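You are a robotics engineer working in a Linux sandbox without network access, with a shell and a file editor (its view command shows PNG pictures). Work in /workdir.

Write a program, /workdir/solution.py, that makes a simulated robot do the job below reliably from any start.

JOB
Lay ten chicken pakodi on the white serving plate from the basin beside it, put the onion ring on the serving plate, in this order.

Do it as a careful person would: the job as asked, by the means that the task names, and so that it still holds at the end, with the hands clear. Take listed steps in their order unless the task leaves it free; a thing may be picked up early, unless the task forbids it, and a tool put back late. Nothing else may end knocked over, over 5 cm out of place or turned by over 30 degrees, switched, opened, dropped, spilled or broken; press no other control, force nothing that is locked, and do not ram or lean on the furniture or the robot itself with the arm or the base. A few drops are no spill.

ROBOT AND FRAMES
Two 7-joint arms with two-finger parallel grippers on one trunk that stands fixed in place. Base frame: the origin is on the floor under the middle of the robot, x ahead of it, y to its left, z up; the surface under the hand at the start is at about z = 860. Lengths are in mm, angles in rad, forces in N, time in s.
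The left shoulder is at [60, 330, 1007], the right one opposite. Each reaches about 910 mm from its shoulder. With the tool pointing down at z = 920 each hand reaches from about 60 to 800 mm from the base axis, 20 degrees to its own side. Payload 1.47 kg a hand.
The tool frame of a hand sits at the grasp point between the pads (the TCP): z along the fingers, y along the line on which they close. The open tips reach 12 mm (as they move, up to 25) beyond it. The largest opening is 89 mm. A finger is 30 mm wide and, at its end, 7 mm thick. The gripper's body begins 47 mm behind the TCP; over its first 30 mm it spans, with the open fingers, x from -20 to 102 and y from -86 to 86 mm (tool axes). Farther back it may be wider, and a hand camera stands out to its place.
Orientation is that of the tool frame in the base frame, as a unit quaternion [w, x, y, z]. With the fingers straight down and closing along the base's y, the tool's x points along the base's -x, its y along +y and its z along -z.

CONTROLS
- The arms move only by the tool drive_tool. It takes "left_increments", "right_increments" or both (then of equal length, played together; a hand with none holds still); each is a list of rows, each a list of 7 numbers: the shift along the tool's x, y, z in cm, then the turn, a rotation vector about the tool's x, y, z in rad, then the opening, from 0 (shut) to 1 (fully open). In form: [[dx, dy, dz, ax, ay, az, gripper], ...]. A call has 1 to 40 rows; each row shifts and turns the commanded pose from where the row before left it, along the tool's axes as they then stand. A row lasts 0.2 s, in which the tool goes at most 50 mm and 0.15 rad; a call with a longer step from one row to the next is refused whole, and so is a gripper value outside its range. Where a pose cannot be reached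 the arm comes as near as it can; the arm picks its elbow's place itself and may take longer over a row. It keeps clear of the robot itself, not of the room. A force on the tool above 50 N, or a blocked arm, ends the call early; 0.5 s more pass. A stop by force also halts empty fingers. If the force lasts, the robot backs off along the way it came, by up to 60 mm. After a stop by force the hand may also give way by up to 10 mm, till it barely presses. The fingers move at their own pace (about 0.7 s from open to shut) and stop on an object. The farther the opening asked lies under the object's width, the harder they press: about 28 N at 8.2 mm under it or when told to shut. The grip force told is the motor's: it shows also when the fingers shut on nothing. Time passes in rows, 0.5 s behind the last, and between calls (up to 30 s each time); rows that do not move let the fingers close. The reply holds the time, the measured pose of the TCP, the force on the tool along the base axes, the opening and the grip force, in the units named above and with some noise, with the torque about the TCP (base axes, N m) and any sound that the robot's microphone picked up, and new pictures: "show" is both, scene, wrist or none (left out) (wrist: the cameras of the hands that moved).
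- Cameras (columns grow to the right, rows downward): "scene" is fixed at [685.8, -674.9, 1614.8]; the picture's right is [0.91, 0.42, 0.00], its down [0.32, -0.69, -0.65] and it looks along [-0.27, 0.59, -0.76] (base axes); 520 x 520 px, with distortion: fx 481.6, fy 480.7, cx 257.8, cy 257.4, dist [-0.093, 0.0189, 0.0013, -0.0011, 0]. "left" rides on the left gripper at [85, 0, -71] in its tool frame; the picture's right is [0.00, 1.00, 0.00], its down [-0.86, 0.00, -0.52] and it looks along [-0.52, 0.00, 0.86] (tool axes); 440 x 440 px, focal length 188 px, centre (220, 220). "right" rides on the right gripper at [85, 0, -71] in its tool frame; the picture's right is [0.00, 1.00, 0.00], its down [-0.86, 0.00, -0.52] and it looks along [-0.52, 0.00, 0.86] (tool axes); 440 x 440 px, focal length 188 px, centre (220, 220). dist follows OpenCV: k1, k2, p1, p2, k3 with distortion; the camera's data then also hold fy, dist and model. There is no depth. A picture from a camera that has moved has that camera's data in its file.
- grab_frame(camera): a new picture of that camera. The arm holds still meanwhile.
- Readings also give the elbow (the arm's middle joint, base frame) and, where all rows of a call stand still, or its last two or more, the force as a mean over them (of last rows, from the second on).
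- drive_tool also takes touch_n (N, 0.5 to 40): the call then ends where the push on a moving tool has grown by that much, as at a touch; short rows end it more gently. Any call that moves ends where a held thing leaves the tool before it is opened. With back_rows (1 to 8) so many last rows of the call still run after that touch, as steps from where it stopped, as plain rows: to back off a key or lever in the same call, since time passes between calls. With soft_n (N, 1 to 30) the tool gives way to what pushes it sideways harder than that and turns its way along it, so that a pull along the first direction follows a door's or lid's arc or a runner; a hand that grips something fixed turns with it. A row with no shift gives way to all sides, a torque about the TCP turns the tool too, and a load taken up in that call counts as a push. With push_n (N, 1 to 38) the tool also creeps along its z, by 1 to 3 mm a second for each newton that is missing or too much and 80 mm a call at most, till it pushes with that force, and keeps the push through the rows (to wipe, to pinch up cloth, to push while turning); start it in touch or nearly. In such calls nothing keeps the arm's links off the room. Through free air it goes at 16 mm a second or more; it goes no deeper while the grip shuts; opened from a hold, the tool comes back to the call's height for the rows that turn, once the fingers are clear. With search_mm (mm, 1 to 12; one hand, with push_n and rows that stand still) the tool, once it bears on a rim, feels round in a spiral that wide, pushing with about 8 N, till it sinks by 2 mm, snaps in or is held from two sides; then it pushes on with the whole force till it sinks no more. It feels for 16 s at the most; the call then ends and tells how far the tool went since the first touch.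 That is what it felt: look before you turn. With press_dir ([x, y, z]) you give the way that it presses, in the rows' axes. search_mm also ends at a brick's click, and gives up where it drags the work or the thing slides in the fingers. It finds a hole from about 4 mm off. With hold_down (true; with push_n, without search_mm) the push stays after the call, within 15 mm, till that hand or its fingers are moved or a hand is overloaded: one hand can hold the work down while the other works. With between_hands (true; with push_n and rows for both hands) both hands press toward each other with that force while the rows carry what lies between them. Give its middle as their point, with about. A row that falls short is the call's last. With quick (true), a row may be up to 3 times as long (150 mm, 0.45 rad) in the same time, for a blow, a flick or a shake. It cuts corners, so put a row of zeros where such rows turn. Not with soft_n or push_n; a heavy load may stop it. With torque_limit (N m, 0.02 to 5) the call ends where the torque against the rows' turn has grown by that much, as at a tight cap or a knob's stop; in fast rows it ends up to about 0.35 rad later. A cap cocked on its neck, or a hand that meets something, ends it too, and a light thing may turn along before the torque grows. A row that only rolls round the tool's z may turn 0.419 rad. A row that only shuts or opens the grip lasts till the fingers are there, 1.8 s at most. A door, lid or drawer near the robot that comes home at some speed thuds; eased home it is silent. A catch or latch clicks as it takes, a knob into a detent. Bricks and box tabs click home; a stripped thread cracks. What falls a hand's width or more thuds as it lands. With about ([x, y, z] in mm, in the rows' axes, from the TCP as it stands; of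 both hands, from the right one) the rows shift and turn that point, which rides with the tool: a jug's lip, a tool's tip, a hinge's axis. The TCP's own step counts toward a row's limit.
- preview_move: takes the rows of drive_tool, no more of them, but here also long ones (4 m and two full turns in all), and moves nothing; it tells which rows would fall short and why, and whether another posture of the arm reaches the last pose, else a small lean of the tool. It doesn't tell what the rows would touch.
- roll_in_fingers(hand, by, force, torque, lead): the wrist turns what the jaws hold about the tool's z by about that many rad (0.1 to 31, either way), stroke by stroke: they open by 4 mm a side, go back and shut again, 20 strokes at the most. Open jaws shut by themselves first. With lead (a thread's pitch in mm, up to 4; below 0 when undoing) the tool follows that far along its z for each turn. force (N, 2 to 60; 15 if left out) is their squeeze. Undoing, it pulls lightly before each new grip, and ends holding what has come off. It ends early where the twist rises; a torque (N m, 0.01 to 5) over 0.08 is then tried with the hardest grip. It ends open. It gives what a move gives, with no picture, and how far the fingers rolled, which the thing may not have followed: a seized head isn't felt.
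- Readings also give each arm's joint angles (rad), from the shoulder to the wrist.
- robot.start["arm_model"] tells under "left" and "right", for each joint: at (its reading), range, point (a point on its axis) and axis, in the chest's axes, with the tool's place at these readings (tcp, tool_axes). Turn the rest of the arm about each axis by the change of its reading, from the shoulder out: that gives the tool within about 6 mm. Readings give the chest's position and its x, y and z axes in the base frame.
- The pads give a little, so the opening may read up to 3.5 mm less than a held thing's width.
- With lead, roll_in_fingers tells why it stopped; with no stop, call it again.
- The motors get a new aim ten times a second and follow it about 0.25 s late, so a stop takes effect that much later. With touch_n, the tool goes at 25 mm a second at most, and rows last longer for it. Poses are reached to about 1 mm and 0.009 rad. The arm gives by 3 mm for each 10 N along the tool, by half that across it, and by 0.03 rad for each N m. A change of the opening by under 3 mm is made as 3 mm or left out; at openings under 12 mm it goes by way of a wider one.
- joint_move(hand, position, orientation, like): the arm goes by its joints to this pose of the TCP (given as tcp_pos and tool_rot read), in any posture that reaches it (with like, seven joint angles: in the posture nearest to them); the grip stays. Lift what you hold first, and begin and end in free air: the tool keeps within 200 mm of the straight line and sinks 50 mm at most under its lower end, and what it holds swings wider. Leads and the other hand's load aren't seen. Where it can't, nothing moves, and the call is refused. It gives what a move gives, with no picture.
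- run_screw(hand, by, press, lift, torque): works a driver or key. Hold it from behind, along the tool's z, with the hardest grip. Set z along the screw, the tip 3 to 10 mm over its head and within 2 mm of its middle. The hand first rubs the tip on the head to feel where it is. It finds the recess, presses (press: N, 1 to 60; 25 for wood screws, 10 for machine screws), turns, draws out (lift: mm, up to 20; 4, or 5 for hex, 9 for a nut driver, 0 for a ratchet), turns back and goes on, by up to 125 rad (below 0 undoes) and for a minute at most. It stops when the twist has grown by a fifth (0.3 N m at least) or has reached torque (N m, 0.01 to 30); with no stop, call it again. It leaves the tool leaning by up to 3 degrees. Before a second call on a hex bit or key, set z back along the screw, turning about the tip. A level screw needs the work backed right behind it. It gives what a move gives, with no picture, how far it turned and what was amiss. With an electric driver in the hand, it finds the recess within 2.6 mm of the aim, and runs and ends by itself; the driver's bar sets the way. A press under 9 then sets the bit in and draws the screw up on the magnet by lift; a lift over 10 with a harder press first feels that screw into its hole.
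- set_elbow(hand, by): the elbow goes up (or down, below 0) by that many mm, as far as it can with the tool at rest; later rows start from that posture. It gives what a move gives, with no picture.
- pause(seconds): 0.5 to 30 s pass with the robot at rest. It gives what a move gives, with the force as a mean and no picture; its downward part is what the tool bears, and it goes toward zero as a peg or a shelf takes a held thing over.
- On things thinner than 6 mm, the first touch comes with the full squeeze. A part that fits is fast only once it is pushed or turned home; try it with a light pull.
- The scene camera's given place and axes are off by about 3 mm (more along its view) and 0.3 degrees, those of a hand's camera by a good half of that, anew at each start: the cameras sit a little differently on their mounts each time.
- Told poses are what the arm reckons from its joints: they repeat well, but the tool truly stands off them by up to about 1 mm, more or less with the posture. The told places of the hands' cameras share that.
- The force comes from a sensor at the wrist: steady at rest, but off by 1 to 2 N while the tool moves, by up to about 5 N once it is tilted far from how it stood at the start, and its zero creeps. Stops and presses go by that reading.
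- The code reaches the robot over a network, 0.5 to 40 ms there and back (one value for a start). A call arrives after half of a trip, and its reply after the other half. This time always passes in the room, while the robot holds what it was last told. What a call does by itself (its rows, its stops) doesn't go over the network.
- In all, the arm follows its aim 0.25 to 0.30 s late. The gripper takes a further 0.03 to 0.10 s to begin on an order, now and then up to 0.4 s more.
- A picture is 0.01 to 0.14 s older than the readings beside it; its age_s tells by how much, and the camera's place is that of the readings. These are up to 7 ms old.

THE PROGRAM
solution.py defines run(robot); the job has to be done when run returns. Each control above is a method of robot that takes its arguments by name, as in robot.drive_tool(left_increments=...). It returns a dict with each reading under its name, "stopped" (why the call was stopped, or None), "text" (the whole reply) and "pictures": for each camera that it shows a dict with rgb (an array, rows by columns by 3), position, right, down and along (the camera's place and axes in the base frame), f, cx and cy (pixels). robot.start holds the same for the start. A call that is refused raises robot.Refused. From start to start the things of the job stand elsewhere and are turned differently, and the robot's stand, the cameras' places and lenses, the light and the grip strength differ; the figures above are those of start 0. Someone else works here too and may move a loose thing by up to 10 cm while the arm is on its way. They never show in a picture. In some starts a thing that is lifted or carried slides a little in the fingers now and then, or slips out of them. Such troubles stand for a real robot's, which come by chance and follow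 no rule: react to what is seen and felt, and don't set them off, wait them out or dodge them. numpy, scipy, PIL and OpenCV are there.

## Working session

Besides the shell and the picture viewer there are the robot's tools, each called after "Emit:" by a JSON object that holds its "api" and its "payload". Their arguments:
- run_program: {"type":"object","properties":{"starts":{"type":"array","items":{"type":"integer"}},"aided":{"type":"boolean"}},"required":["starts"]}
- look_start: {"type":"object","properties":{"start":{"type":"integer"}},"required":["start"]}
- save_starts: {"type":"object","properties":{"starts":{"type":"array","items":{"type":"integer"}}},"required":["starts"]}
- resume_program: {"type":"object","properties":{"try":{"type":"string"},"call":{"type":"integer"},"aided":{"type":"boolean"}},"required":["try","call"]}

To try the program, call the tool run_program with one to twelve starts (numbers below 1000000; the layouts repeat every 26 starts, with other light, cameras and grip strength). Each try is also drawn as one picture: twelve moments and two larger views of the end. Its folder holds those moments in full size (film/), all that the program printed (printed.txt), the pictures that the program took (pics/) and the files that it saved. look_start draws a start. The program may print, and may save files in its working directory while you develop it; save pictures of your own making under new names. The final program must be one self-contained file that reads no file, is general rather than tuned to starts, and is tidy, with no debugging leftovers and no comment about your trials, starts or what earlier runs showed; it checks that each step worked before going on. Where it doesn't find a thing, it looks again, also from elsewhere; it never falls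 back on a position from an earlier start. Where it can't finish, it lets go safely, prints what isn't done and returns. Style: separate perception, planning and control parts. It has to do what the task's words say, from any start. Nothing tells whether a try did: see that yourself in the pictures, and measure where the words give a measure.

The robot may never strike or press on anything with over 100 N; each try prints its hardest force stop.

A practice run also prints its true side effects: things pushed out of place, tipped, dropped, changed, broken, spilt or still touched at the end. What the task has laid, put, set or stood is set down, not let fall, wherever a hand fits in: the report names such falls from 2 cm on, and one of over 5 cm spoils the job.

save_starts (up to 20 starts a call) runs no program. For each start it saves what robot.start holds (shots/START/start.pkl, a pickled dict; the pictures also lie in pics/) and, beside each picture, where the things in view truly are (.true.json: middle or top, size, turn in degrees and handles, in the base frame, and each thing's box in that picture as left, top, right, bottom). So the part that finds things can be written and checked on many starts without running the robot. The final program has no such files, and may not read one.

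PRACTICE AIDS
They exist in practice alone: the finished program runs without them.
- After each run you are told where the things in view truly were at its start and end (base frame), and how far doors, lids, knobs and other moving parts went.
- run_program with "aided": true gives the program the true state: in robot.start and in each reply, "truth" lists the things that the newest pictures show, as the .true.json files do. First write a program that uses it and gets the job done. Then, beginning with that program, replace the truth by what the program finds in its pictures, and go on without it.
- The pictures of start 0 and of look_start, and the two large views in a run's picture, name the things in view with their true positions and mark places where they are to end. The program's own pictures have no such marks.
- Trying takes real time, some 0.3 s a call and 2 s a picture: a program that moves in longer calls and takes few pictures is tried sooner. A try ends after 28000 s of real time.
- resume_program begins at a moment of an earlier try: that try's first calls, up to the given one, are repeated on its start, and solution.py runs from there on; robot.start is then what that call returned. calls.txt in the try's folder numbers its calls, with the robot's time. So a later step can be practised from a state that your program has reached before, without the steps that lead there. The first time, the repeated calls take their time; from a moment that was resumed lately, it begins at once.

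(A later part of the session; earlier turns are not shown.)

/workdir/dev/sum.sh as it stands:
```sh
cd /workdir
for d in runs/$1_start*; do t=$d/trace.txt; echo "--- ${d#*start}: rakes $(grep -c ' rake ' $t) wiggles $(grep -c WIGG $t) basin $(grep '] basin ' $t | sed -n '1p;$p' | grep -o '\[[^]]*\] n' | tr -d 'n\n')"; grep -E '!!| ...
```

```bash
cd /workdir; sh dev/sum.sh 018 | grep -v 't=2[0-9]$' | grep -v 'set_down True' | cut -c1-105
```

```text
--- 40: rakes 10 wiggles 4 basin [650.5  78.6] [650.6  78.9] 
[90] INJECT drop 0.52 [ 648.  209. 1005.] False
[96] == served 1 (+0) t=136
[170]     set_down False dz 14.1
[306] INJECT drop 0.62 [ 655.  247. 1005.] False
[383]     !! stopped in row 20 (left hand): the held thing left the tool; the commanded  [630.1, 376.7, 1
[422]     set_down False dz 25.0
[432]     set_down False dz 24.8
--- 41: rakes 10 wiggles 0 basin [649.7 -19.7] [650.8 -17.1] 
[131] INJECT drop 1.0 [ 677.  272. 1005.] False
[304]     !! stopped in row 4 (left hand): the held thing left the tool; the commanded p [628.8, 28.5, 93
[310] == served 6 (+0) t=478
[353]     !! FELL SHORT left by [2. 1. 5.]: clock: 516.3
[355]     !! FELL SHORT left by [-1. -1. -6.]: clock: 519.9
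[355]     take False w 70.7
[372] INJECT drop 0.9 [ 589.  249. 1004.] False
--- 43: rakes 7 wiggles 1 basin [602.9   7.6] [604.9  12.4] 
[410] INJECT drop 0.55 [ 571.   14. 1005.] False
[418]   NO RING
[420]   NO RING
[424]   NO RING
[426]   NO RING
[447] INJECT drop 1.0 [ 627.  288. 1005.] False
--- 44: rakes 10 wiggles 1 basin [570.2  30.1] [569.   33.8] 
[456] INJECT drop 0.15 [ 488. -215. 1005.] False
[481] INJECT drop 0.75 [ 552.  170. 1005.] False
[505]   HAS MOVED (array([623.66445466, 303.25227939, 860.        ]), np.float64(0.9166666666666666))
[513]   HAS MOVED (array([622.93118768, 303.12200635, 860.        ]), np.float64(0.8974358974358975))
--- 45: rakes 6 wiggles 3 basin [597.  107.5] [576.6 123.4] 
[66] INJECT basin belief [-50.  40.   0.]
[68]   NOT STILL THERE
[70]   DISH AT [590.88653213 115.02466333 860.        ]
[84] INJECT plate belief [-70.  60.   0.]
[86]   HAS MOVED (array([555.78310925, 452.13528723, 860.        ]), np.float64(0.23529411764705882))
[88]   DISH AT [618.23741551 392.64332857 860.        ]
[163] INJECT plate belief [-80.  30.   0.]
[171]   DISH AT [615.30050513 393.81291831 860.        ]
[235]   DISH AT [576.48786493 123.62610255 860.        ]
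[267] INJECT basin belief [-15. -90.   0.]
[269]   NOT STILL THERE
[271]   DISH AT [576.40876152 123.71678428 860.        ]
[419]   NO RING
--- 46: rakes 14 wiggles 4 basin [685.8 118.3] [681.6 121.2] 
[50]     set_down False dz 33.4
[85] INJECT drop 0.55 [ 698.  285. 1005.] False
[91] == served 1 (+0) t=122
[109]   strays [([730.0, 239.0, 871.0], 546)]
[248] INJECT drop 0.58 [ 696.  268. 1005.] False
[254] == served 3 (+0) t=366
[260]   strays [([674.0, 240.0, 871.0], 253), ([696.0, 254.0, 873.0], 433), ([724.0, 254.0, 872.0], 219)]
[266]   strays [([674.0, 241.0, 873.0], 259), ([718.0, 256.0, 875.0], 348)]
[274]     enter lack 10.5
[275]     take False w 44.8
[287]   strays [([709.0, 251.0, 873.0], 679)]
[306]   strays [([687.0, 248.0, 874.0], 1142)]
[312]     !! stopped in row 5 (left hand): the held thing left the tool; the commanded p [672.4, 289.6, 9
[318] == served 3 (+0) t=449
[324]   strays [([670.0, 275.0, 877.0], 1194)]
[330]   strays [([674.0, 287.0, 873.0], 439), ([667.0, 264.0, 876.0], 541)]
[338]   HAS MOVED (array([685.79061563, 418.29131117, 860.        ]), np.float64(1.0))
[404]     set_down False dz 28.1
[454] INJECT drop 0.5 [ 690.  258. 1005.] False
[460] == served 5 (+0) t=672
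[466]   strays [([673.0, 256.0, 874.0], 912)]
[472]   strays [([672.0, 256.0, 874.0], 765)]
--- 47: rakes 9 wiggles 3 basin [639.8 119.9] [645.  113.2] 
[161] INJECT drop 0.97 [ 652.  396. 1004.] False
[363] INJECT drop 0.8 [ 670.  314. 1005.] False
--- 49: rakes 9 wiggles 9 basin [611.8  13.5] [613.3  12.4] 
[228]     !! FELL SHORT left by [1. 0. 5.]: clock: 355.8
[230]     take False w 42.4
[290] INJECT drop 0.82 [ 628.  199. 1005.] False
[344]     set_down False dz 18.0
[397] INJECT drop 0.91 [ 589.  224. 1005.] False
[475] INJECT drop 0.77 [ 566.  172. 1004.] False
[491]   NO RING
```

```bash
cd /workdir && sed -n '/recount/,$p' runs/018_start43/trace.txt | cut -c1-110
```

```text
[391] == recount 10 totals [12, 12, 12, 12, 12, 12, 12, 12, 12, 12, 12, 13, 12, 12, 12, 12, 12]
[401]   ring [ 517.9 -336.7  879.5] from 4
[401]   grasp [ 518. -337.  887.] score 2.9 open 57 lean [ 0.3  -0.44] w 45 at [-13.   0.  -2.]
[405]     enter lack 0.0
[407]     take True w 41.6
[407]   place r 37 yaw 0.3 lean [0.51 0.15] perch 0
[410] INJECT drop 0.55 [ 571.   14. 1005.] False
[416] PLATE [662.7 292.4] n=10 area 11003
[418]   NO RING
[420]   NO RING
[424]   NO RING
[426]   NO RING
[430]   ring [568.3  13.6 865.5] from 2
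[438] basin [604.9  12.4] n=2 area 3055
[438]   grasp [568.  14. 873.] score 12.3 open 57 lean [ 0. -0.] w 45 at [ 0.  0. -7.]
[442]     enter lack 0.0
[444]     take True w 42.8
[444]   place r 36 yaw 0.5 lean [0. 0.] perch 0
[447] INJECT drop 1.0 [ 627.  288. 1005.] False
[453] PLATE [662.8 293.4] n=9 area 11039
[463]   ring [626.6 287.7 860.4] from 4
[463]   grasp none
[463]   grasp none
[473]   ring [626.4 287.5 860.2] from 4
[473]   grasp none
[473]   grasp none
[483]   ring [626.4 287.7 862.6] from 4
[483]   grasp [626. 288. 870.] score 3.6 open 46 lean [ 0. -0.] w 45 at [ 0.  0. -2.]
[487]     enter lack 0.0
[489]     take True w 42.8
[489]   place r 37 yaw 0.7 lean [0. 0.] perch 0
[495]     set_down True dz -2.7
[501] PLATE [662.6 292.8] n=9 area 11049
[511]   ring [627.4 284.9 864.1] from 4
```

```bash
cd /workdir && ls dev dev/src && wc -l dev/src/*.py && cat dev/build.sh && cat dev/inject.py
```

```text
dev:
_built.py
a.png
build.sh
cache.pkl
collect.py
collect2.py
dry.py
edit.py
good_016.py
head.py
inj_build.py
inject.py
job1.py
lib.py
m0.png
m1.png
m2.png
mem.py
mm.py
mont.py
o.png
o1.png
o2.png
pack.py
rec.py
src
st.py
sum.sh
t1.py
t10.py
t11.py
t12.py
t13.py
t14.py
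t15.py
t16.py
t17.py
t18.py
t19.py
t2.py
t20.py
t21.py
t22.py
t23.py
t24.py
t3.py
t30.py
t31.py
t32.py
t33.py
t34.py
t4.py
t5.py
t6.py
t7.py
t8.py
t9.py

dev/src:
1_models.py
2a_round.py
2b_pile.py
3a_reach.py
3b_grasp.py
3c_place.py
3d_rake.py
4_control.py
4b_skills.py
5_job.py
  249 dev/src/1_models.py
  245 dev/src/2a_round.py
  128 dev/src/2b_pile.py
   43 dev/src/3a_reach.py
  190 dev/src/3b_grasp.py
   88 dev/src/3c_place.py
   92 dev/src/3d_rake.py
  101 dev/src/4_control.py
   74 dev/src/4b_skills.py
  359 dev/src/5_job.py
 1569 total
cd /workdir; cat dev/src/*.py dev/rec.py $1 > solution.py; python -c "import ast;ast.parse(open('solution.py').read())"


# ---- development only: fault injection ----
import os as _os, re as _re
_START=int(_re.search(r'start(\d+)',_os.getcwd()).group(1)) if 'start' in _os.getcwd() else 0
_rng=np.random.default_rng(_START)
_PLAN={41:{3:1.0,8:0.9},40:{2:0.52,6:0.62},43:{'r1':0.55,'r2':1.0},44:{'r1':0.15,'r2':0.75},46:{2:0.55,5:0.58,9:0.5}}
_N={'p':0,'r':0,'drop':None,'blind':0}
def _shifted(ps,d): return [Piece(p.surface+d,p.centre+d,p.body) for p in ps]
_lay=Job.lay
def _lay2(s,on_plate,cost,tilt):
    kind='r' if tilt>20 else 'p'; _N[kind]+=1; key=_N['p'] if kind=='p' else 'r%d'%_N['r']
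    _N['drop']=_PLAN.get(_START,{}).get(key)
    if _START>=47 and _rng.random()<(0.5 if key=='r1' else 0.2): _N['drop']=_rng.uniform(0.2,1.0)
    if _START==45 and key in (2,4):
        d=np.array([-70.,60,0] if key==2 else [-80.,30,0]); w=s.world
        w.plate=replace(w.plate,base=w.plate.base+d); w.on_plate=_shifted(w.on_plate,d); _N['blind']=key==4
        _say('INJECT plate belief',d)
        if key==4: s.ring=s.ring+np.array([-60.,70,0])
    return _lay(s,on_plate,cost,tilt)
Job.lay=_lay2
_hm=has_moved
def has_moved(v,d):
    if _N['blind']: _N['blind']=0; return False
    return _hm(v,d)
_sb=Lookout.survey_basin
def _sb2(s):
    _sb(s); _N['b']=_N.get('b',0)+1
    if _START==45 and _N['b'] in (3,12):
        d=np.array([-50.,40,0] if _N['b']==3 else [-15.,-90,0]); s.basin=replace(s.basin,base=s.basin.base+d); s.in_basin=_shifted(s.in_basin,d); _say('INJECT basin belief',d)
Lookout.survey_basin=_sb2
_travel=Arm.travel
def _travel2(s,goal,opening=None):
    f=_N['drop']
    if f is None or not s.holding: return _travel(s,goal,opening)
    _N['drop']=None
    a,b=[leaned_into_reach(s.side,replace(p,position=at_height(p.position,TRAVEL_Z))) for p in (s.pose,goal)]
    s.move(a,a.towards(b,f)); s.set_opening(s.width+14); s.set_opening(0.0)
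    _say('INJECT drop',round(f,2),s.pose.position.round(),s.holding)
    return False
Arm.travel=_travel2
```

```bash
cd /workdir && cat dev/src/5_job.py
```

```text
# ----------------------------------------------------------------------------
# The job
# ----------------------------------------------------------------------------

PARKING = {"left": np.array([290.0, 380.0, 1150.0]), "right": np.array([290.0, -380.0, 1150.0])}
WORK_MIDDLE, WORK_HALF = np.array([540.0, 0.0]), 600.0
VIEW_Z = COUNTER_Z + 206.0
GOOD_GRASP = 6.5


class Lookout:
    """Moves the working hand's camera about and keeps what is known of the things."""

    def __init__(self, robot):
        self.robot = robot
        self.arms = {side: Arm(robot, side) for side in SHOULDER}
        self.arm = self.arms["left"]
        self.basin = self.plate = None
        self.in_basin, self.on_plate = [], []

    def park(self, arm):
        arm.travel(Pose(PARKING[arm.side], 0.0, np.zeros(2)))

    def work_with(self, side):
        """Make this arm the working one; the other stands aside."""
        self.arm = self.arms[side]
        self.park(self.arms["right" if side == "left" else "left"])

    def look_from(self, camera, twist=0.0):
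        arm = self.arm
        go = arm.travel if arm.pose.position[2] < TRAVEL_Z - 35.0 else arm.move
        go(viewing_pose(arm.side, camera, twist), opening=None if arm.holding else FULL_OPENING)
        return arm.look()

    def views_of(self, centre, count):
        """Views from straight over `centre`, then from beside that place."""
        away = heading(self.arm.side, centre)
        for angle, offset in ((0.0, 0.0), (2.1, 40.0), (-2.1, 40.0), (0.0, 40.0))[:count]:
            yield self.look_from(at_height(centre[:2] + offset * direction(away + angle), VIEW_Z))

    def scene_view(self):
        return View(self.robot.grab_frame(camera="scene")["pictures"]["scene"])

    def overviews(self):
        """Ever more views of the counter, each with the middle and half width of the square to search."""
        yield self.scene_view(), WORK_MIDDLE, WORK_HALF
        self.park(self.arm)
        yield self.scene_view(), WORK_MIDDLE, WORK_HALF
        for x, y in product((620.0, 480.0), (-400.0, -200.0, 0.0, 200.0, 400.0)):
            if span(self.arm.side, (x, y)) < FARTHEST_GRASP:
                yield self.look_from(np.array([x, y, VIEW_Z + 70.0])), np.array([x, y]), 170.0

    def seek(self, name, finder):
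        for view, near, half in self.overviews():
            place = finder(view, near, half)
            if place is not None:
                return place
        raise Trouble(f"the {name} is not to be seen")

    def seek_dish(self, outline):
        if outline is BASIN:
            return Dish.basin(self.seek("basin", find_basin))
        return Dish.plate(self.seek("serving plate", find_plate))

    def calibrate(self):
        """Learn how the hand's camera sits, by looking at the basin with the hand turned three ways."""
        for _ in range(4):
            sights = []
            for twist in (-1.4, 1.4, 0.0):
                view = self.look_from(at_height(self.basin.base, VIEW_Z + 40.0), twist)
                base = find_basin(view, self.basin.base, 130.0, (-4.0, 0.0, 4.0))
                self.basin = self.seek_dish(BASIN) if base is None else Dish.basin(base)
                if base is None or (sights and np.linalg.norm(base - sights[0][1]) > 14.0):
                    break
                sights.append((view, base))
            else:
                self.arm.mount_error = self.arm.mount_error + mount_error_from(sights)
                return

    def survey(self, dish, count, beyond):
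        """The dish where it now stands, and views from `beyond` its middle between which it has not moved."""
        for _ in range(5):
            views = []
            for view in self.views_of(dish.base[:2] + beyond * direction(heading(self.arm.side, dish.base)), count):
                if not views:
                    base, aimed_at = find_dish(view, dish, 130.0), dish.base
                    dish = self.seek_dish(dish.outline) if base is None else replace(dish, base=base)
                    if base is None or np.linalg.norm(base - aimed_at) > 25.0:
                        break
                elif has_moved(view, dish):
                    break
                views.append(view)
            else:
                return replace(dish, base=fit_outline(views, dish.outline, dish.base)[0]), views
        raise Trouble("a dish cannot be made out clearly")

    def survey_basin(self):
        self.basin, views = self.survey(self.basin, 4, 0.0)
        self.in_basin = find_pieces(views, self.basin)

    def survey_plate(self):
        self.plate, views = self.survey(self.plate, 3, 25.0)
        self.on_plate = find_pieces(views, self.plate)

    def strays_at(self, place):
        """The stray pakodi near `place`, seen from far enough out to look under the basin's rim."""
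        outwards = direction(heading_of(place - self.basin.base))
        centre = self.basin.base[:2] + max(self.basin.distance(place), self.basin.radius + 60.0) * outwards
        return find_strays(list(self.views_of(centre, 3)), centre, self.basin, self.plate, self.arm.last_carried_at)

    def seek_stray(self):
        """Where a pakodi lies that is in neither dish; None if there is none."""
        towards_basin = heading_of(self.basin.base - self.plate.base)
        places = [self.plate.base[:2] + 80.0 * direction(towards_basin + turn) for turn in (0, 1.25, -1.25, 2.5, -2.5)]
        if self.basin.distance(self.arm.last_carried_at) > self.basin.pile_radius:
            places.insert(0, self.arm.last_carried_at)
        for place in places:
            strays = self.strays_at(at_height(place, COUNTER_Z))
            if strays:
                return max(strays, key=lambda piece: len(piece.surface)).centre
        return None

    def ring_in(self, view, near, half):
        in_dishes = any(dish.distance(near) < dish.radius + 40.0 for dish in (self.plate, self.basin))
        return find_ring(view, near, half, among_slices=not in_dishes)

    def seek_ring(self, likely):
        """Roughly where the ring is; the `likely` places are looked at first."""
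        for place in likely:
            found = self.ring_in(next(self.views_of(place, 1)), at_height(place, BOARD_Z - 8.0), 150.0)
            if found is not None:
                return found
        return self.seek("onion ring", lambda view, near, half: find_ring(view, at_height(near, BOARD_Z), half))

    def survey_ring(self, near):
        """The ring's base and the other onion round it; None unless views from over `near` agree on it."""
        sights = [(view, self.ring_in(view, near, 30.0)) for view in self.views_of(near, 4)]
        sights = [(view, seen) for view, seen in sights if seen is not None]
        base = ring_from(sights) if len(sights) > 1 else None
        return None if base is None else (base, slices_near(sights[0][0], base))

    def room(self, centre, covers=(), grounds=()):
        covers = [piece.cover for piece in self.in_basin + self.on_plate] + list(covers)
        return Surroundings([self.basin, self.plate, *grounds], centre, covers)


class Job:
    """The steps of the job, each checked before the next."""

    def __init__(self, robot):
        self.world = Lookout(robot)
        self.undone = ["ten pakodi on the plate", "the onion ring on the plate"]
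        self.ring = self.held = None
        self.served, self.served_area, self.totals = 0, 0, []
        self.failed = []

    @property
    def arm(self):
        return self.world.arm

    def prepare(self):
        world = self.world
        world.work_with("left")
        world.basin, world.plate = world.seek_dish(BASIN), world.seek_dish(PLATE)
        self.ring = find_ring(world.scene_view(), at_height(WORK_MIDDLE, BOARD_Z), WORK_HALF)
        world.calibrate()

    def attempt(self, plan, still_right):
        """Carry out a grasp or a rake if the view from its approach is still right; tell whether it gripped."""
        arm = self.arm
        self.failed.append(plan)
        if not (arm.travel(plan.pose.backed(APPROACH), opening=plan.opening) and still_right(arm.look())):
            return False
        if isinstance(plan, Rake):
            rake(arm, plan)
            return False
        if not take(arm, plan):
            return False
        self.held, self.failed = plan, self.failed[-8:-1]
        return True

    def plan_for(self, pieces, ground, room, tries):
        """A good grasp, or else a rake that prepares one. The more tries have failed, the less will do."""
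        self.arm.raise_elbow()
        grasp = plan_grasp(self.arm.side, pieces, room, self.failed)
        if grasp is not None and grasp.score > GOOD_GRASP - max(tries - 1, 0):
            return grasp
        return plan_rake(self.arm.side, pieces, ground, room, self.failed) or grasp

    def take_from_basin(self):
        world = self.world
        for tries in range(16):
            world.survey_basin()
            self.totals.append(len(world.in_basin) + len(world.on_plate))
            plan = self.plan_for(world.in_basin, world.basin, world.room(world.basin.base), tries)
            if plan and self.attempt(plan, lambda view: still_there(view, world.in_basin, world.basin)):
                return
        raise Trouble("no further pakodi can be taken from the basin")

    def take_from_plate(self):
        world = self.world
        for _ in range(5):
            world.survey_plate()
            plan = plan_grasp(self.arm.side, world.on_plate, world.room(world.plate.base), self.failed)
            if plan and self.attempt(plan, lambda view: still_there(view, world.on_plate, world.plate)):
                return
        raise Trouble("the plate holds a pakodi too many")

    def take_stray(self):
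        """Pick up a pakodi that has come to lie outside the dishes; tell whether one was gripped."""
        world = self.world
        place = world.seek_stray()
        for tries in range(0 if place is None else 7):
            strays = world.strays_at(place)
            if not strays:
                return False
            piece = min(strays, key=lambda piece: np.linalg.norm(piece.centre - place))
            place = piece.centre
            world.on_plate = [other for other in world.on_plate if world.plate.holds(other)]
            room = world.room(place, [stray.cover for stray in strays])
            plan = self.plan_for([piece], ground_for(piece, world.basin, world.plate), room, tries + 3)
            if plan and self.attempt(plan, lambda view: not has_moved(view, world.plate)):
                return True
            world.survey_plate()
        if place is not None:
            self.undone.append("picking up a pakodi that fell")
        return False

    def lay(self, on_plate, spot_cost, tilt_cost):
        """Set the held thing down on the plate or in the basin; tell whether it was laid and not lost."""
        world, arm, failed = self.world, self.arm, []
        for tries in range(6):
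            dish = world.plate if on_plate else world.basin
            place = arm.holding and plan_placement(arm.side, self.held, arm.width + RELEASE, dish,
                                                   world.room(dish.base), spot_cost(dish), tilt_cost, failed)
            if not place:
                break
            if not arm.travel(place.pose.shifted(50.0 * UP)):
                failed.append(place.pose)
            elif not has_moved(arm.look(), dish):
                if set_down(arm, place, 14.0 + 6.0 * len(failed)):
                    return True
                failed.append(place.pose)
            elif tries:
                failed.append(place.pose)
            if arm.holding:
                (world.survey_plate if on_plate else world.survey_basin)()
        return False

    def pakodi_spot_cost(self, plate):
        return away_from(ring_spot("right" if self.ring is None else ring_side(self.ring, plate), plate), plate)

    def check_plate(self):
        """Count a piece more or less if the area of crust on the plate has changed; tell that change."""
        world = self.world
        world.survey_plate()
        area = sum(len(piece.surface) for piece in world.on_plate if world.plate.holds(piece, 8.0))
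        change = int(np.clip((area - self.served_area) / (1.5 * SMALLEST_PIECE), -1, 1))
        self.served, self.served_area = self.served + change, area
        return change

    def recount(self):
        """Set the running count against the pieces seen on the plate and those gone from the basin."""
        world = self.world
        world.survey_basin()
        gone = int(np.median(self.totals[:7])) - len(world.in_basin)
        self.served = int(np.median([self.served, len(world.on_plate), gone]))

    def serve_pakodi(self):
        world = self.world
        self.check_plate()
        self.served, astray = len(world.on_plate), False
        for _ in range(3 * PORTION):
            if not (astray and self.take_stray()):
                if self.served >= PORTION:
                    self.recount()
                if self.served == PORTION:
                    return self.undone.pop(0)
                (self.take_from_basin if self.served < PORTION else self.take_from_plate)()
            wanted = self.served < PORTION
            laid = self.lay(True, self.pakodi_spot_cost, 8.0) if wanted else self.lay(False, towards_middle, 8.0)
            if self.arm.holding:
                raise Trouble("there is no place to lay a pakodi")
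            change = self.check_plate()
            astray = (change < 1 if wanted else not laid) or not all(map(world.plate.holds, world.on_plate))
        raise Trouble("the pakodi do not stay on the plate")

    def take_ring(self, base, slices, tries):
        world, arm = self.world, self.arm
        ring = Piece.ring(base)
        on_board = all(dish.distance(base) > dish.radius for dish in (world.plate, world.basin))
        if world.basin.holds(ring):
            world.survey_basin()
        room = world.room(base, [ring.cover] + [slices] * (on_board and tries < 3), [Dish.level(base)] * on_board)
        spare = span(arm.side, ring_spot(arm.side, world.plate)) - span(arm.side, base) - 15.0
        grasp = (plan_grasp(arm.side, [ring], room, self.failed, max(spare, 0.0))
                 or plan_grasp(arm.side, [ring], room, self.failed))

        def still_right(view):
            seen = world.ring_in(view, base, 12.0)
            return tries > 2 if seen is None else np.linalg.norm(seen - base) < 5.0

        return grasp is not None and self.attempt(grasp, still_right)

    def serve_ring(self):
        world = self.world
        likely, laid, on_plate = [] if self.ring is None else [self.ring], False, False
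        for tries in range(12):
            side = ring_side(likely[0], world.plate) if likely else "right"
            if side != self.arm.side and not laid:
                world.work_with(side)
                if not self.arm.mount_error.any():
                    world.calibrate()
            near = world.seek_ring(likely)
            found = world.survey_ring(near)
            likely = [near, world.plate.base, world.basin.base]
            if found is None:
                continue
            on_plate = world.plate.holds(Piece.ring(found[0]))
            if on_plate and (laid or tries > 6):
                break
            laid = False
            if ring_side(near, world.plate) == side and self.take_ring(*found, tries):
                laid = self.lay(True, towards_middle, 25.0)
                if self.arm.holding:
                    self.lay(False, towards_middle, 25.0)
                likely = [at_height(self.arm.pose.position, BOARD_Z)] + likely[1:] + [near]
                on_plate = False
                world.survey_plate()
        if not on_plate:
            raise Trouble("the onion ring cannot be brought to the plate")
        self.undone.remove("the onion ring on the plate")

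    def leave(self):
        """Set down whatever is still held, and take the hand away."""
        world, arm = self.world, self.arm
        with suppress(Trouble):
            if arm.holding:
                self.lay(False, towards_middle, 8.0)
        if arm.holding:
            over_basin = Pose(at_height(world.basin.base, COUNTER_Z + 45.0), heading(arm.side, world.basin.base), np.zeros(2))
            over_basin = leaned_into_reach(arm.side, over_basin)
            arm.travel(over_basin.shifted(50.0 * UP))
            set_down(arm, Placement(over_basin, 28.0), 50.0)
        world.park(arm)


def run(robot):
    job = Job(robot)
    try:
        job.prepare()
        job.serve_pakodi()
        job.serve_ring()
    except (Trouble, robot.Refused) as trouble:
        print("Stopped:", trouble)
    with suppress(robot.Refused):
        job.leave()
    if job.undone:
        print("Not done:", "; ".join(job.undone))
```

```bash
cd /workdir && cat dev/src/1_models.py dev/src/2a_round.py
```

```text
"""Lay ten pakodi from the basin on the serving plate, then the onion ring.

The file has five parts: models of the things and of the hand, perception,
planning, control and the job itself. Lengths are in mm, angles in rad, and
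places are in the base frame unless a name says otherwise.
"""
from contextlib import suppress
from dataclasses import dataclass, replace
from functools import cached_property
from itertools import product
from operator import itemgetter

import cv2
import numpy as np
from scipy import ndimage
from scipy.spatial import ConvexHull, cKDTree
from scipy.spatial.transform import Rotation

# ----------------------------------------------------------------------------
# Models
# ----------------------------------------------------------------------------

PORTION = 10
COUNTER_Z = 860.0
UP = np.array([0.0, 0.0, 1.0])

RING_RADIUS, RING_HEIGHT = 22.5, 15.0
BOARD_Z = COUNTER_Z + 20.0
DISH_WALL = 12.0
SMALLEST_PIECE, LARGEST_PIECE, CRUMBS = 200, 3500, 0.8


@dataclass(frozen=True)
class Outline:
    """Concentric edges of a round thing: (height over its base, radius, sign).

    The sign is +1 where the picture's channel rises outwards, -1 where it falls.
    """
    edges: tuple
    tolerance: float
    channel: str = "light"


BASIN = Outline(((32.7, 100.3, 1), (32.7, 104.7, -1), (60.7, 113.3, 1), (60.7, 117.7, -1),
                 (88.0, 139.6, -1)), 1.2)
BASIN_RIM = Outline(BASIN.edges[-1:], 2.5)
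PLATE = Outline(((21, 111.3, -1),), 2.6)
RING = Outline(((15, 13.0, 1), (15, 21.5, -1)), 1.6, "onion")

SHOULDER = {"left": np.array([60.0, 330.0, 1007.0]), "right": np.array([60.0, -330.0, 1007.0])}
WRIST_REACH, WRIST_BEHIND, WRIST_ASIDE = 632.0, 247.0, 76.0
FARTHEST_GRASP, MAX_TWIST, ELBOW_Z = 840.0, 2.2, 1260.0
APPROACH, TRAVEL_Z = 60.0, COUNTER_Z + 145.0
FULL_OPENING, RELEASE, DEEP_ENOUGH = 88.9, 9.0, 3.5
PAD_HALF_WIDTH, PAD_THICKNESS, RIB_HALF_WIDTH, RIB_THICKNESS, RIB_START = 16.0, 7.0, 8.0, 14.0, 10.0
CAMERA_IN_TOOL = np.array([85.0, 0.0, -71.0])


def box(xs, ys, zs):
    return np.array(list(product(xs, ys, zs)), float)


def tip_length(opening):
    """How far the fingertips reach beyond the TCP; they swing on 55 mm links."""
    return np.sqrt(55.0 ** 2 - (opening / 2 - 9.0) ** 2) - 30.0


def finger_parts():
    """Convex parts of one finger, from the middle of its pad's tip; y points outwards."""
    return [box((-PAD_HALF_WIDTH, PAD_HALF_WIDTH), (0, PAD_THICKNESS), (0, -40)),
            box((-RIB_HALF_WIDTH, RIB_HALF_WIDTH), (0, RIB_THICKNESS), (-RIB_START, -40)),
            np.array([(x, y, z) for x in (-14, 14) for y, z in ((4, -40), (19, -40), (4, -55))]
                     + [(x, y, z) for x in (-8, 8) for y, z in ((34, -57), (50, -76), (20, -80))], float)]


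BODY_PARTS = [np.vstack([box(xs, (-52, 52), (z,)) for xs, z in (((-22, 30), -47), ((-28, 33), -80), ((-38, 38), -140))]),
              box((-58, -33), (-22, 22), (-83, -123))]
CAMERA_HOUSING = np.array([(x, y, z) for y in (-14, 14) for x, z in ((74, -80), (100, -63), (113, -85))], float)


def hand_parts(opening):
    """Convex parts of the hand in the tool frame, without the camera."""
    tip = np.array([0.0, opening / 2, tip_length(opening)])
    return [(part + tip) * (1, side, 1) for part in finger_parts() for side in (1, -1)] + BODY_PARTS


def turn_about_up(angle):
    return Rotation.from_rotvec(np.multiply.outer(angle, UP)).as_matrix()


def tool_axes(yaw, lean):
    """Tool axes (columns) for a hand turned by yaw whose fingers lean towards `lean`."""
    lean = np.asarray(lean, float)
    tilt = np.stack([lean[..., 1], -lean[..., 0], np.zeros_like(lean[..., 0])], -1)
    return Rotation.from_rotvec(tilt).as_matrix() @ turn_about_up(yaw) @ np.diag([1.0, -1.0, -1.0])


def direction(angle):
    return np.stack([np.cos(angle), np.sin(angle)], -1)


def heading_of(vector):
    return np.arctan2(vector[..., 1], vector[..., 0])


def wrap(angle):
    return (angle + np.pi) % (2 * np.pi) - np.pi


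def at_height(xy, z):
    return np.array([xy[0], xy[1], z], float)


def level_grid(centre, half, z, step):
    """A square of points at height z, indexed [x, y]."""
    offsets = np.arange(-half, half + step / 2, step)
    x, y = np.meshgrid(centre[0] + offsets, centre[1] + offsets, indexing="ij")
    return np.dstack([x, y, np.full_like(x, z)])


@dataclass(frozen=True)
class Pose:
    """A hand's pose. Yaw is where its camera side faces; lean is a level vector in rad."""
    position: np.ndarray
    yaw: float
    lean: np.ndarray

    @classmethod
    def from_axes(cls, position, axes, near_yaw):
        level = axes[:2, 2]
        size = np.linalg.norm(level)
        lean = level * np.arctan2(size, -axes[2, 2]) / max(size, 1e-9)
        turn = tool_axes(0.0, lean).T @ axes
        yaw = -np.arctan2(turn[1, 0], turn[0, 0])
        return cls(np.array(position, float), near_yaw + wrap(yaw - near_yaw), lean)

    @property
    def axes(self):
        return tool_axes(self.yaw, self.lean)

    def to_base(self, points):
        return self.position + points @ self.axes.T

    def to_tool(self, points):
        return (points - self.position) @ self.axes

    def shifted(self, shift):
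        return replace(self, position=self.position + shift)

    def backed(self, distance):
        return self.shifted(-distance * self.axes[:, 2])

    def towards(self, other, share):
        return Pose(self.position + share * (other.position - self.position),
                    self.yaw + share * (other.yaw - self.yaw),
                    self.lean + share * (other.lean - self.lean))


@dataclass(frozen=True)
class Dish:
    """A round dish on the counter: a flat floor, then a straight slope up to the rim."""
    outline: Outline
    base: np.ndarray
    floor: float
    floor_radius: float
    slope: float
    rim: float
    radius: float
    pile_radius: float
    lay_radius: float

    @classmethod
    def basin(cls, base):
        return cls(BASIN, at_height(base, COUNTER_Z), COUNTER_Z + 2.5, 82.0, 2.0, COUNTER_Z + 88.0, 140.0, 100.0, 55.0)

    @classmethod
    def plate(cls, base):
        return cls(PLATE, at_height(base, COUNTER_Z), COUNTER_Z + 4.5, 58.0, 0.33, COUNTER_Z + 22.0, 112.0, 108.0, 78.0)

    @classmethod
    def level(cls, base):
        """A patch of a level top, such as the chopping board's."""
        return cls(None, base, base[2], 90.0, 0.0, base[2], 90.0, 90.0, 0.0)

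    def distance(self, points):
        return np.linalg.norm(points[..., :2] - self.base[:2], axis=-1)

    def holds(self, piece, margin=20.0):
        """Whether the piece lies inside the dish, with that margin."""
        return self.distance(piece.centre) < self.pile_radius - margin

    def height(self, points):
        """The height of the dish's inside under the points."""
        return np.minimum(self.floor + self.slope * np.maximum(self.distance(points) - self.floor_radius, 0), self.rim)

    def clearance(self, points):
        distance, z = self.distance(points), points[..., 2]
        side = (z - self.floor - self.slope * (distance - self.floor_radius)) / np.hypot(1.0, self.slope)
        inside, under_rim = np.minimum(side, z - self.floor), np.minimum(-side, self.rim - z) - DISH_WALL
        return np.maximum.reduce([inside, under_rim, z - self.rim, distance - self.radius])

    @property
    def body(self):
        """Points that enclose the dish."""
        spokes = direction(np.arange(36) * np.pi / 18)
        levels = ((self.floor_radius + DISH_WALL, self.base[2]), (self.radius, self.rim))
        return np.array([at_height(self.base[:2] + radius * spoke, z) for radius, z in levels for spoke in spokes])

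    def shows_inside(self, eye, points):
        """Whether the lines of sight from `eye` through the points pass within the rim."""
        at_rim = eye + (points - eye) * (self.rim - eye[2]) / (points[..., 2:] - eye[2])
        return (self.distance(at_rim) < self.radius - 3.0) & (self.distance(points) < self.pile_radius + 17.0)


@dataclass(frozen=True, eq=False)
class Piece:
    """A loose thing as a convex body. `surface` is what was seen of it; `body` is about `centre`."""
    surface: np.ndarray
    centre: np.ndarray
    body: np.ndarray

    @classmethod
    def from_surface(cls, surface, floor):
        """A lump whose underside mirrors its upper side."""
        top = np.percentile(surface[:, 2], 97)
        centre = at_height(surface.mean(0), max((top + floor) / 2, top - 22.0))
        upper = np.column_stack([surface[:, :2], np.clip(surface[:, 2], centre[2] + 1.0, top + 2.0)]) - centre
        upper[:, :2] *= 1.0 + CRUMBS / np.linalg.norm(upper[:, :2], axis=1, keepdims=True).clip(5.0)
        body = np.vstack([upper, upper * (1, 1, -1)])
        return cls(surface, centre, body[ConvexHull(body, qhull_options="QJ").vertices])

    @classmethod
    def ring(cls, base):
        spokes = direction(np.arange(48) * np.pi / 24)
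        body = np.array([(*RING_RADIUS * spoke, z) for spoke in spokes for z in (-RING_HEIGHT / 2, RING_HEIGHT / 2)])
        centre = base + RING_HEIGHT / 2 * UP
        return cls(centre + body[1::2], centre, body)

    @cached_property
    def cover(self):
        """Points 1 mm apart on the upper side of the convex body."""
        faces = ConvexHull(self.body, qhull_options="QJ").equations
        upper, others = faces[faces[:, 2] > 0.05], faces[faces[:, 2] <= 0.05]
        points = level_grid((0, 0), np.ceil(abs(self.body).max()), 0.0, 1.0).reshape(-1, 3)
        points = points[(points @ others[:, :3].T + others[:, 3]).max(1) < 0]
        points[:, 2] = (-(points @ upper[:, :3].T + upper[:, 3]) / upper[:, 2]).min(1)
        return self.centre + points[points[:, 2] > 0]


# ----------------------------------------------------------------------------
# Perception
# ----------------------------------------------------------------------------

def blur(image, sigma):
    return cv2.GaussianBlur(np.asarray(image, np.float32), (0, 0), sigma)


def masked_blur(image, mask, sigma):
    return blur(image * mask, sigma) / np.maximum(blur(mask, sigma), 1e-6)


class View:
    """One picture with its camera. `clear` is 0 where the hand or its load is in the way."""

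    def __init__(self, picture, pose=None, parts=(), mount_error=np.zeros(3)):
        self.rgb = picture["rgb"].astype(np.float32)
        self.pose = pose
        self.position = np.array(picture["position"], float)
        self.axes = np.column_stack([picture["right"], picture["down"], picture["along"]])
        self.focal = np.array([picture["f"], picture.get("fy", picture["f"])], float)
        self.centre = np.array([picture["cx"], picture["cy"]], float) - 0.5
        self.distortion = picture.get("dist")
        self.clear = np.ones(self.rgb.shape[:2], np.float32)
        if pose is not None:
            self.position = self.position + pose.axes @ mount_error
        for part in parts:
            self.hide(pose.to_base(part))

    @cached_property
    def light(self):
        return np.log(self.rgb[..., 1:].mean(-1) + 10)

    @cached_property
    def pink(self):
        """Blue over green: of all that is on the counter, only red onion has more blue."""
        soft = blur(self.rgb, 0.6)
        return 4.0 * np.log((soft[..., 2] + 15) / (soft[..., 1] + 15))

    @cached_property
    def onion(self):
        return self.light + self.pink

    def hide(self, body):
        """Mark what a convex body covers as out of sight."""
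        corners = body[(body - self.position) @ self.axes[:, 2] > 5.0]
        if len(corners) > 2:
            outline = cv2.convexHull(self.project(corners).astype(np.int32))
            cv2.fillConvexPoly(self.clear, outline, 0.0)
            cv2.polylines(self.clear, [outline], True, 0.0, 8)

    def project(self, points):
        local = ((points - self.position) @ self.axes).astype(np.float32)
        flat = local[..., :2] / np.maximum(local[..., 2:], 1.0)
        if self.distortion is not None:
            k1, k2, p1, p2, k3 = self.distortion
            x, y = np.clip(flat[..., 0], -1.3, 1.3), np.clip(flat[..., 1], -1.3, 1.3)
            r2 = x * x + y * y
            gain = 1 + r2 * (k1 + r2 * (k2 + r2 * k3))
            flat = np.stack([x * gain + 2 * p1 * x * y + p2 * (r2 + 2 * x * x),
                             y * gain + 2 * p2 * x * y + p1 * (r2 + 2 * y * y)], -1)
        return (flat * self.focal + self.centre).astype(np.float32)

    def rays(self, pixels):
        flat = (pixels - self.centre) / self.focal
        if self.distortion is not None:
            flat = cv2.undistortPoints(flat.reshape(-1, 1, 2), np.eye(3),
                                       np.array(self.distortion, float)).reshape(flat.shape)
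        return np.concatenate([flat, np.ones_like(flat[..., :1])], -1) @ self.axes.T

    def sample(self, image, points):
        """The image's values at a 2-D array of points, and which of them are in sight."""
        pixels = self.project(points)
        values = cv2.remap(image, pixels, None, cv2.INTER_LINEAR, borderMode=cv2.BORDER_REPLICATE)
        return values, cv2.remap(self.clear, pixels, None, cv2.INTER_LINEAR) > 0.99


def circle_points(centre, radii, count):
    """Points on level circles, indexed [radius, angle]."""
    spokes = direction(np.arange(count) * 2 * np.pi / count)
    level = np.multiply.outer(np.asarray(radii, float), spokes)
    return centre + np.concatenate([level, np.zeros_like(level[..., :1])], -1)


def outline_votes(view, outline, near, half, step=2.0):
    """How well the outline fits, for a grid of places of its base round `near`."""
    margin = int(np.ceil(max(edge[1] for edge in outline.edges) / step)) + 2
    grid = level_grid(near, (round(half / step) + margin) * step, near[2], step)
    offsets = level_grid((0, 0), margin * step, 0, step)[..., :2]
    distance = np.linalg.norm(offsets, axis=-1) + 1e-6
    votes = 0.0
    for height, radius, sign in outline.edges:
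        values, seen = view.sample(getattr(view, outline.channel), grid + height * UP)
        slope = np.dstack(np.gradient(blur(values, 0.7)))
        slope *= (ndimage.binary_erosion(seen) / (np.linalg.norm(slope, axis=-1) + 0.03))[..., None]
        band = np.exp(-0.5 * ((distance - radius) / (0.7 * step)) ** 2)
        kernel = sign * offsets * (band / distance / band.sum())[..., None]
        votes = votes + sum(cv2.filter2D(slope[..., i], -1, kernel[..., i]) for i in (0, 1))
    inner = (slice(margin, -margin),) * 2
    return grid[inner], votes[inner] / len(outline.edges)


def strongest_peaks(grid, votes, count, least=0.0):
    rows, columns = np.nonzero((votes == ndimage.maximum_filter(votes, 9)) & (votes > least))
    order = np.argsort(-votes[rows, columns])[:count]
    return grid[rows[order], columns[order]]


def edge_misfits(view, outline, base, search):
    """For each spoke in sight: how far the edge lies outside the outline, and how a shift moves it."""
    steps = np.arange(-search, search + 0.01, 0.4)
    misfits, effects, strengths = [], [], []
    for height, radius, sign in outline.edges:
        centre = base + height * UP
        points = circle_points(centre, radius + steps, 96)
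        values, seen = view.sample(getattr(view, outline.channel), points)
        slope = sign * ndimage.gaussian_filter1d(values, 1.5, axis=0, order=1, mode="nearest") / 0.4
        weights = np.maximum(slope - 0.6 * slope.max(0), 0) * (abs(steps[:, None] - steps[slope.argmax(0)]) < 2)
        spokes = direction(np.arange(96) * 2 * np.pi / 96)
        ray = points[len(steps) // 2] - view.position
        rise = -(spokes * ray[:, :2]).sum(1) / ray[:, 2]
        keep = seen.all(0)
        misfits.append((steps @ weights / (weights.sum(0) + 1e-9))[keep])
        effects.append(np.column_stack([spokes, rise])[keep])
        strengths.append(slope.max(0)[keep])
    return np.concatenate(misfits), np.concatenate(effects), np.concatenate(strengths)


def fit_outline(views, outline, guess, free_height=False):
    """Refine a round thing's base; also give the share of its visible edges that bear it out."""
    base, free = np.array(guess, float), 3 if free_height else 2
    support = 0.0
    for search in (5.2, 4.0, 4.0, 3.2):
        found = [edge_misfits(view, outline, base, search) for view in views]
        misfit, effect, strength = (np.concatenate(column) for column in zip(*found))
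        if len(misfit) < 25:
            return base, 0.0
        sharp = strength > 0.03
        shift = np.zeros(free)
        for _ in range(4):
            weight = sharp / (1 + ((misfit - effect[:, :free] @ shift) / outline.tolerance) ** 2)
            weighted = effect[:, :free].T * weight
            shift = np.linalg.solve(weighted @ effect[:, :free] + 0.05 * np.eye(free), weighted @ misfit)
        base[:free] += shift
        support = np.mean(sharp & (abs(misfit - effect[:, :free] @ shift) < outline.tolerance))
    return base, support


def find_basin(view, near, half, heights=(0.0,)):
    """The basin's base. With several `heights` to start from, its height is fitted as well."""
    fits = []
    for height in heights:
        start = at_height(near, COUNTER_Z + height)
        grid, votes = outline_votes(view, BASIN, start, half)
        votes += 0.3 * outline_votes(view, BASIN_RIM, start, half)[1]
        fits += [fit_outline([view], BASIN, peak, len(heights) > 1) for peak in strongest_peaks(grid, votes, 3)]
    for base, support in sorted(fits, key=lambda fit: -fit[1]):
        if support > 0.5 or (support > 0.12 and fit_outline([view], BASIN_RIM, base)[1] > 0.68):
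            return base
    return None


def has_white_border(view, base):
    """Whether the border of the disc at `base` is mostly of one light, pale colour, as the plate's is."""
    inside, seen = view.sample(view.rgb, circle_points(base + 18 * UP, np.arange(76, 106, 4), 48))
    around, seen_around = view.sample(view.light, circle_points(base + 18 * UP, (122, 128), 48))
    if seen.sum() < 40 or not seen_around.any():
        return False
    light = np.log(inside[seen][:, 1:].mean(-1) + 10)
    pale = inside[seen][light >= np.median(light)]
    upper, middle = np.percentile(light, (85, 60))
    return (upper - middle < 0.2 and middle - np.median(around[seen_around]) > 0.25
            and np.median(pale.min(-1) / pale.max(-1).clip(1)) > 0.6)


def find_plate(view, near, half):
    grid, votes = outline_votes(view, PLATE, at_height(near, COUNTER_Z), half)
    for peak in strongest_peaks(grid, votes, 4):
        base, support = fit_outline([view], PLATE, peak)
        if support > 0.55 and has_white_border(view, base):
            return base
    return None


def find_dish(view, dish, half):
    return (find_basin if dish.outline is BASIN else find_plate)(view, dish.base, half)


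def has_moved(view, dish):
    """Whether the view shows that the dish is no longer where it was found."""
    if len(edge_misfits(view, dish.outline, dish.base, 5.2)[0]) < 25:
        return False
    base, support = fit_outline([view], dish.outline, dish.base)
    return support < 0.3 or np.linalg.norm(base - dish.base) > 4.0


def ring_contrast(view, channel, base):
    """How far the ring's cut face stands out from its hole and its surroundings, most of the way round."""
    values, seen = view.sample(channel, circle_points(base + RING_HEIGHT * UP, (0, 6, 15, 18, 21, 29), 32))
    face = values[2:5].max(0)
    contrast = np.minimum(face - values[:2].min(), face - values[5])[seen.all(0)]
    return np.percentile(contrast, 20) if len(contrast) > 20 else 0.0


def find_ring(view, near, half, among_slices=True):
    """The onion ring's base, at the height of `near`. Away from the slices it may also lie aslant."""
    least_vote, channel, least_contrast = (0.78, view.onion, 0.5) if among_slices else (0.5, view.pink, 0.15)
    grid, votes = outline_votes(view, RING, near, half)
    for peak in strongest_peaks(grid, votes, 6, least_vote):
        base, support = fit_outline([view], RING, peak)
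        if support > 0.4 and ring_contrast(view, channel, base) > least_contrast:
            return base
    return None


def ring_from(sights):
    """The ring's base from (view, ring seen) pairs: where their lines of sight cross. None if they miss."""
    eyes = np.array([view.position for view, _ in sights])
    rays = np.array([seen for _, seen in sights]) + RING_HEIGHT * UP - eyes
    across = np.array([np.eye(3) - np.outer(ray, ray) / (ray @ ray) for ray in rays])
    top = np.linalg.solve(across.sum(0), (across @ eyes[..., None]).sum(0)[:, 0])
    misses = np.linalg.norm(across @ (top - eyes)[..., None], axis=1)
    if misses.max() > 4.0 or not COUNTER_Z < top[2] < COUNTER_Z + 70.0:
        return None
    return at_height(top, max(top[2] - RING_HEIGHT, COUNTER_Z))


def slices_near(view, ring):
    """Points over the other bits of onion round the ring."""
    face = view.sample(view.pink, circle_points(ring + RING_HEIGHT * UP, (15, 18), 32))[0]
    grid = level_grid(ring, 100.0, ring[2] + 12.0, 1.0)
    pink, seen = view.sample(view.pink, grid)
    onion = ndimage.binary_opening(seen & (pink > np.median(face) - 0.1), iterations=2)
    return grid[onion & (np.linalg.norm(grid - ring, axis=-1) > RING_RADIUS + 12.0)]


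def mount_error_from(sights):
    """The hand camera's offset in the tool frame, from (view, basin seen) pairs at several yaws."""
    middle = at_height(np.mean([seen for _, seen in sights], 0), COUNTER_Z)
    rows = [np.column_stack([np.eye(3)[:, :2], -view.pose.axes]) for view, _ in sights]
    values = [seen - middle for _, seen in sights]
    prior = np.diag([0.01, 0.01, 0.2, 0.2, 0.2])
    return np.linalg.lstsq(np.vstack(rows + [prior]), np.concatenate(values + [np.zeros(5)]), rcond=None)[0][2:]
```

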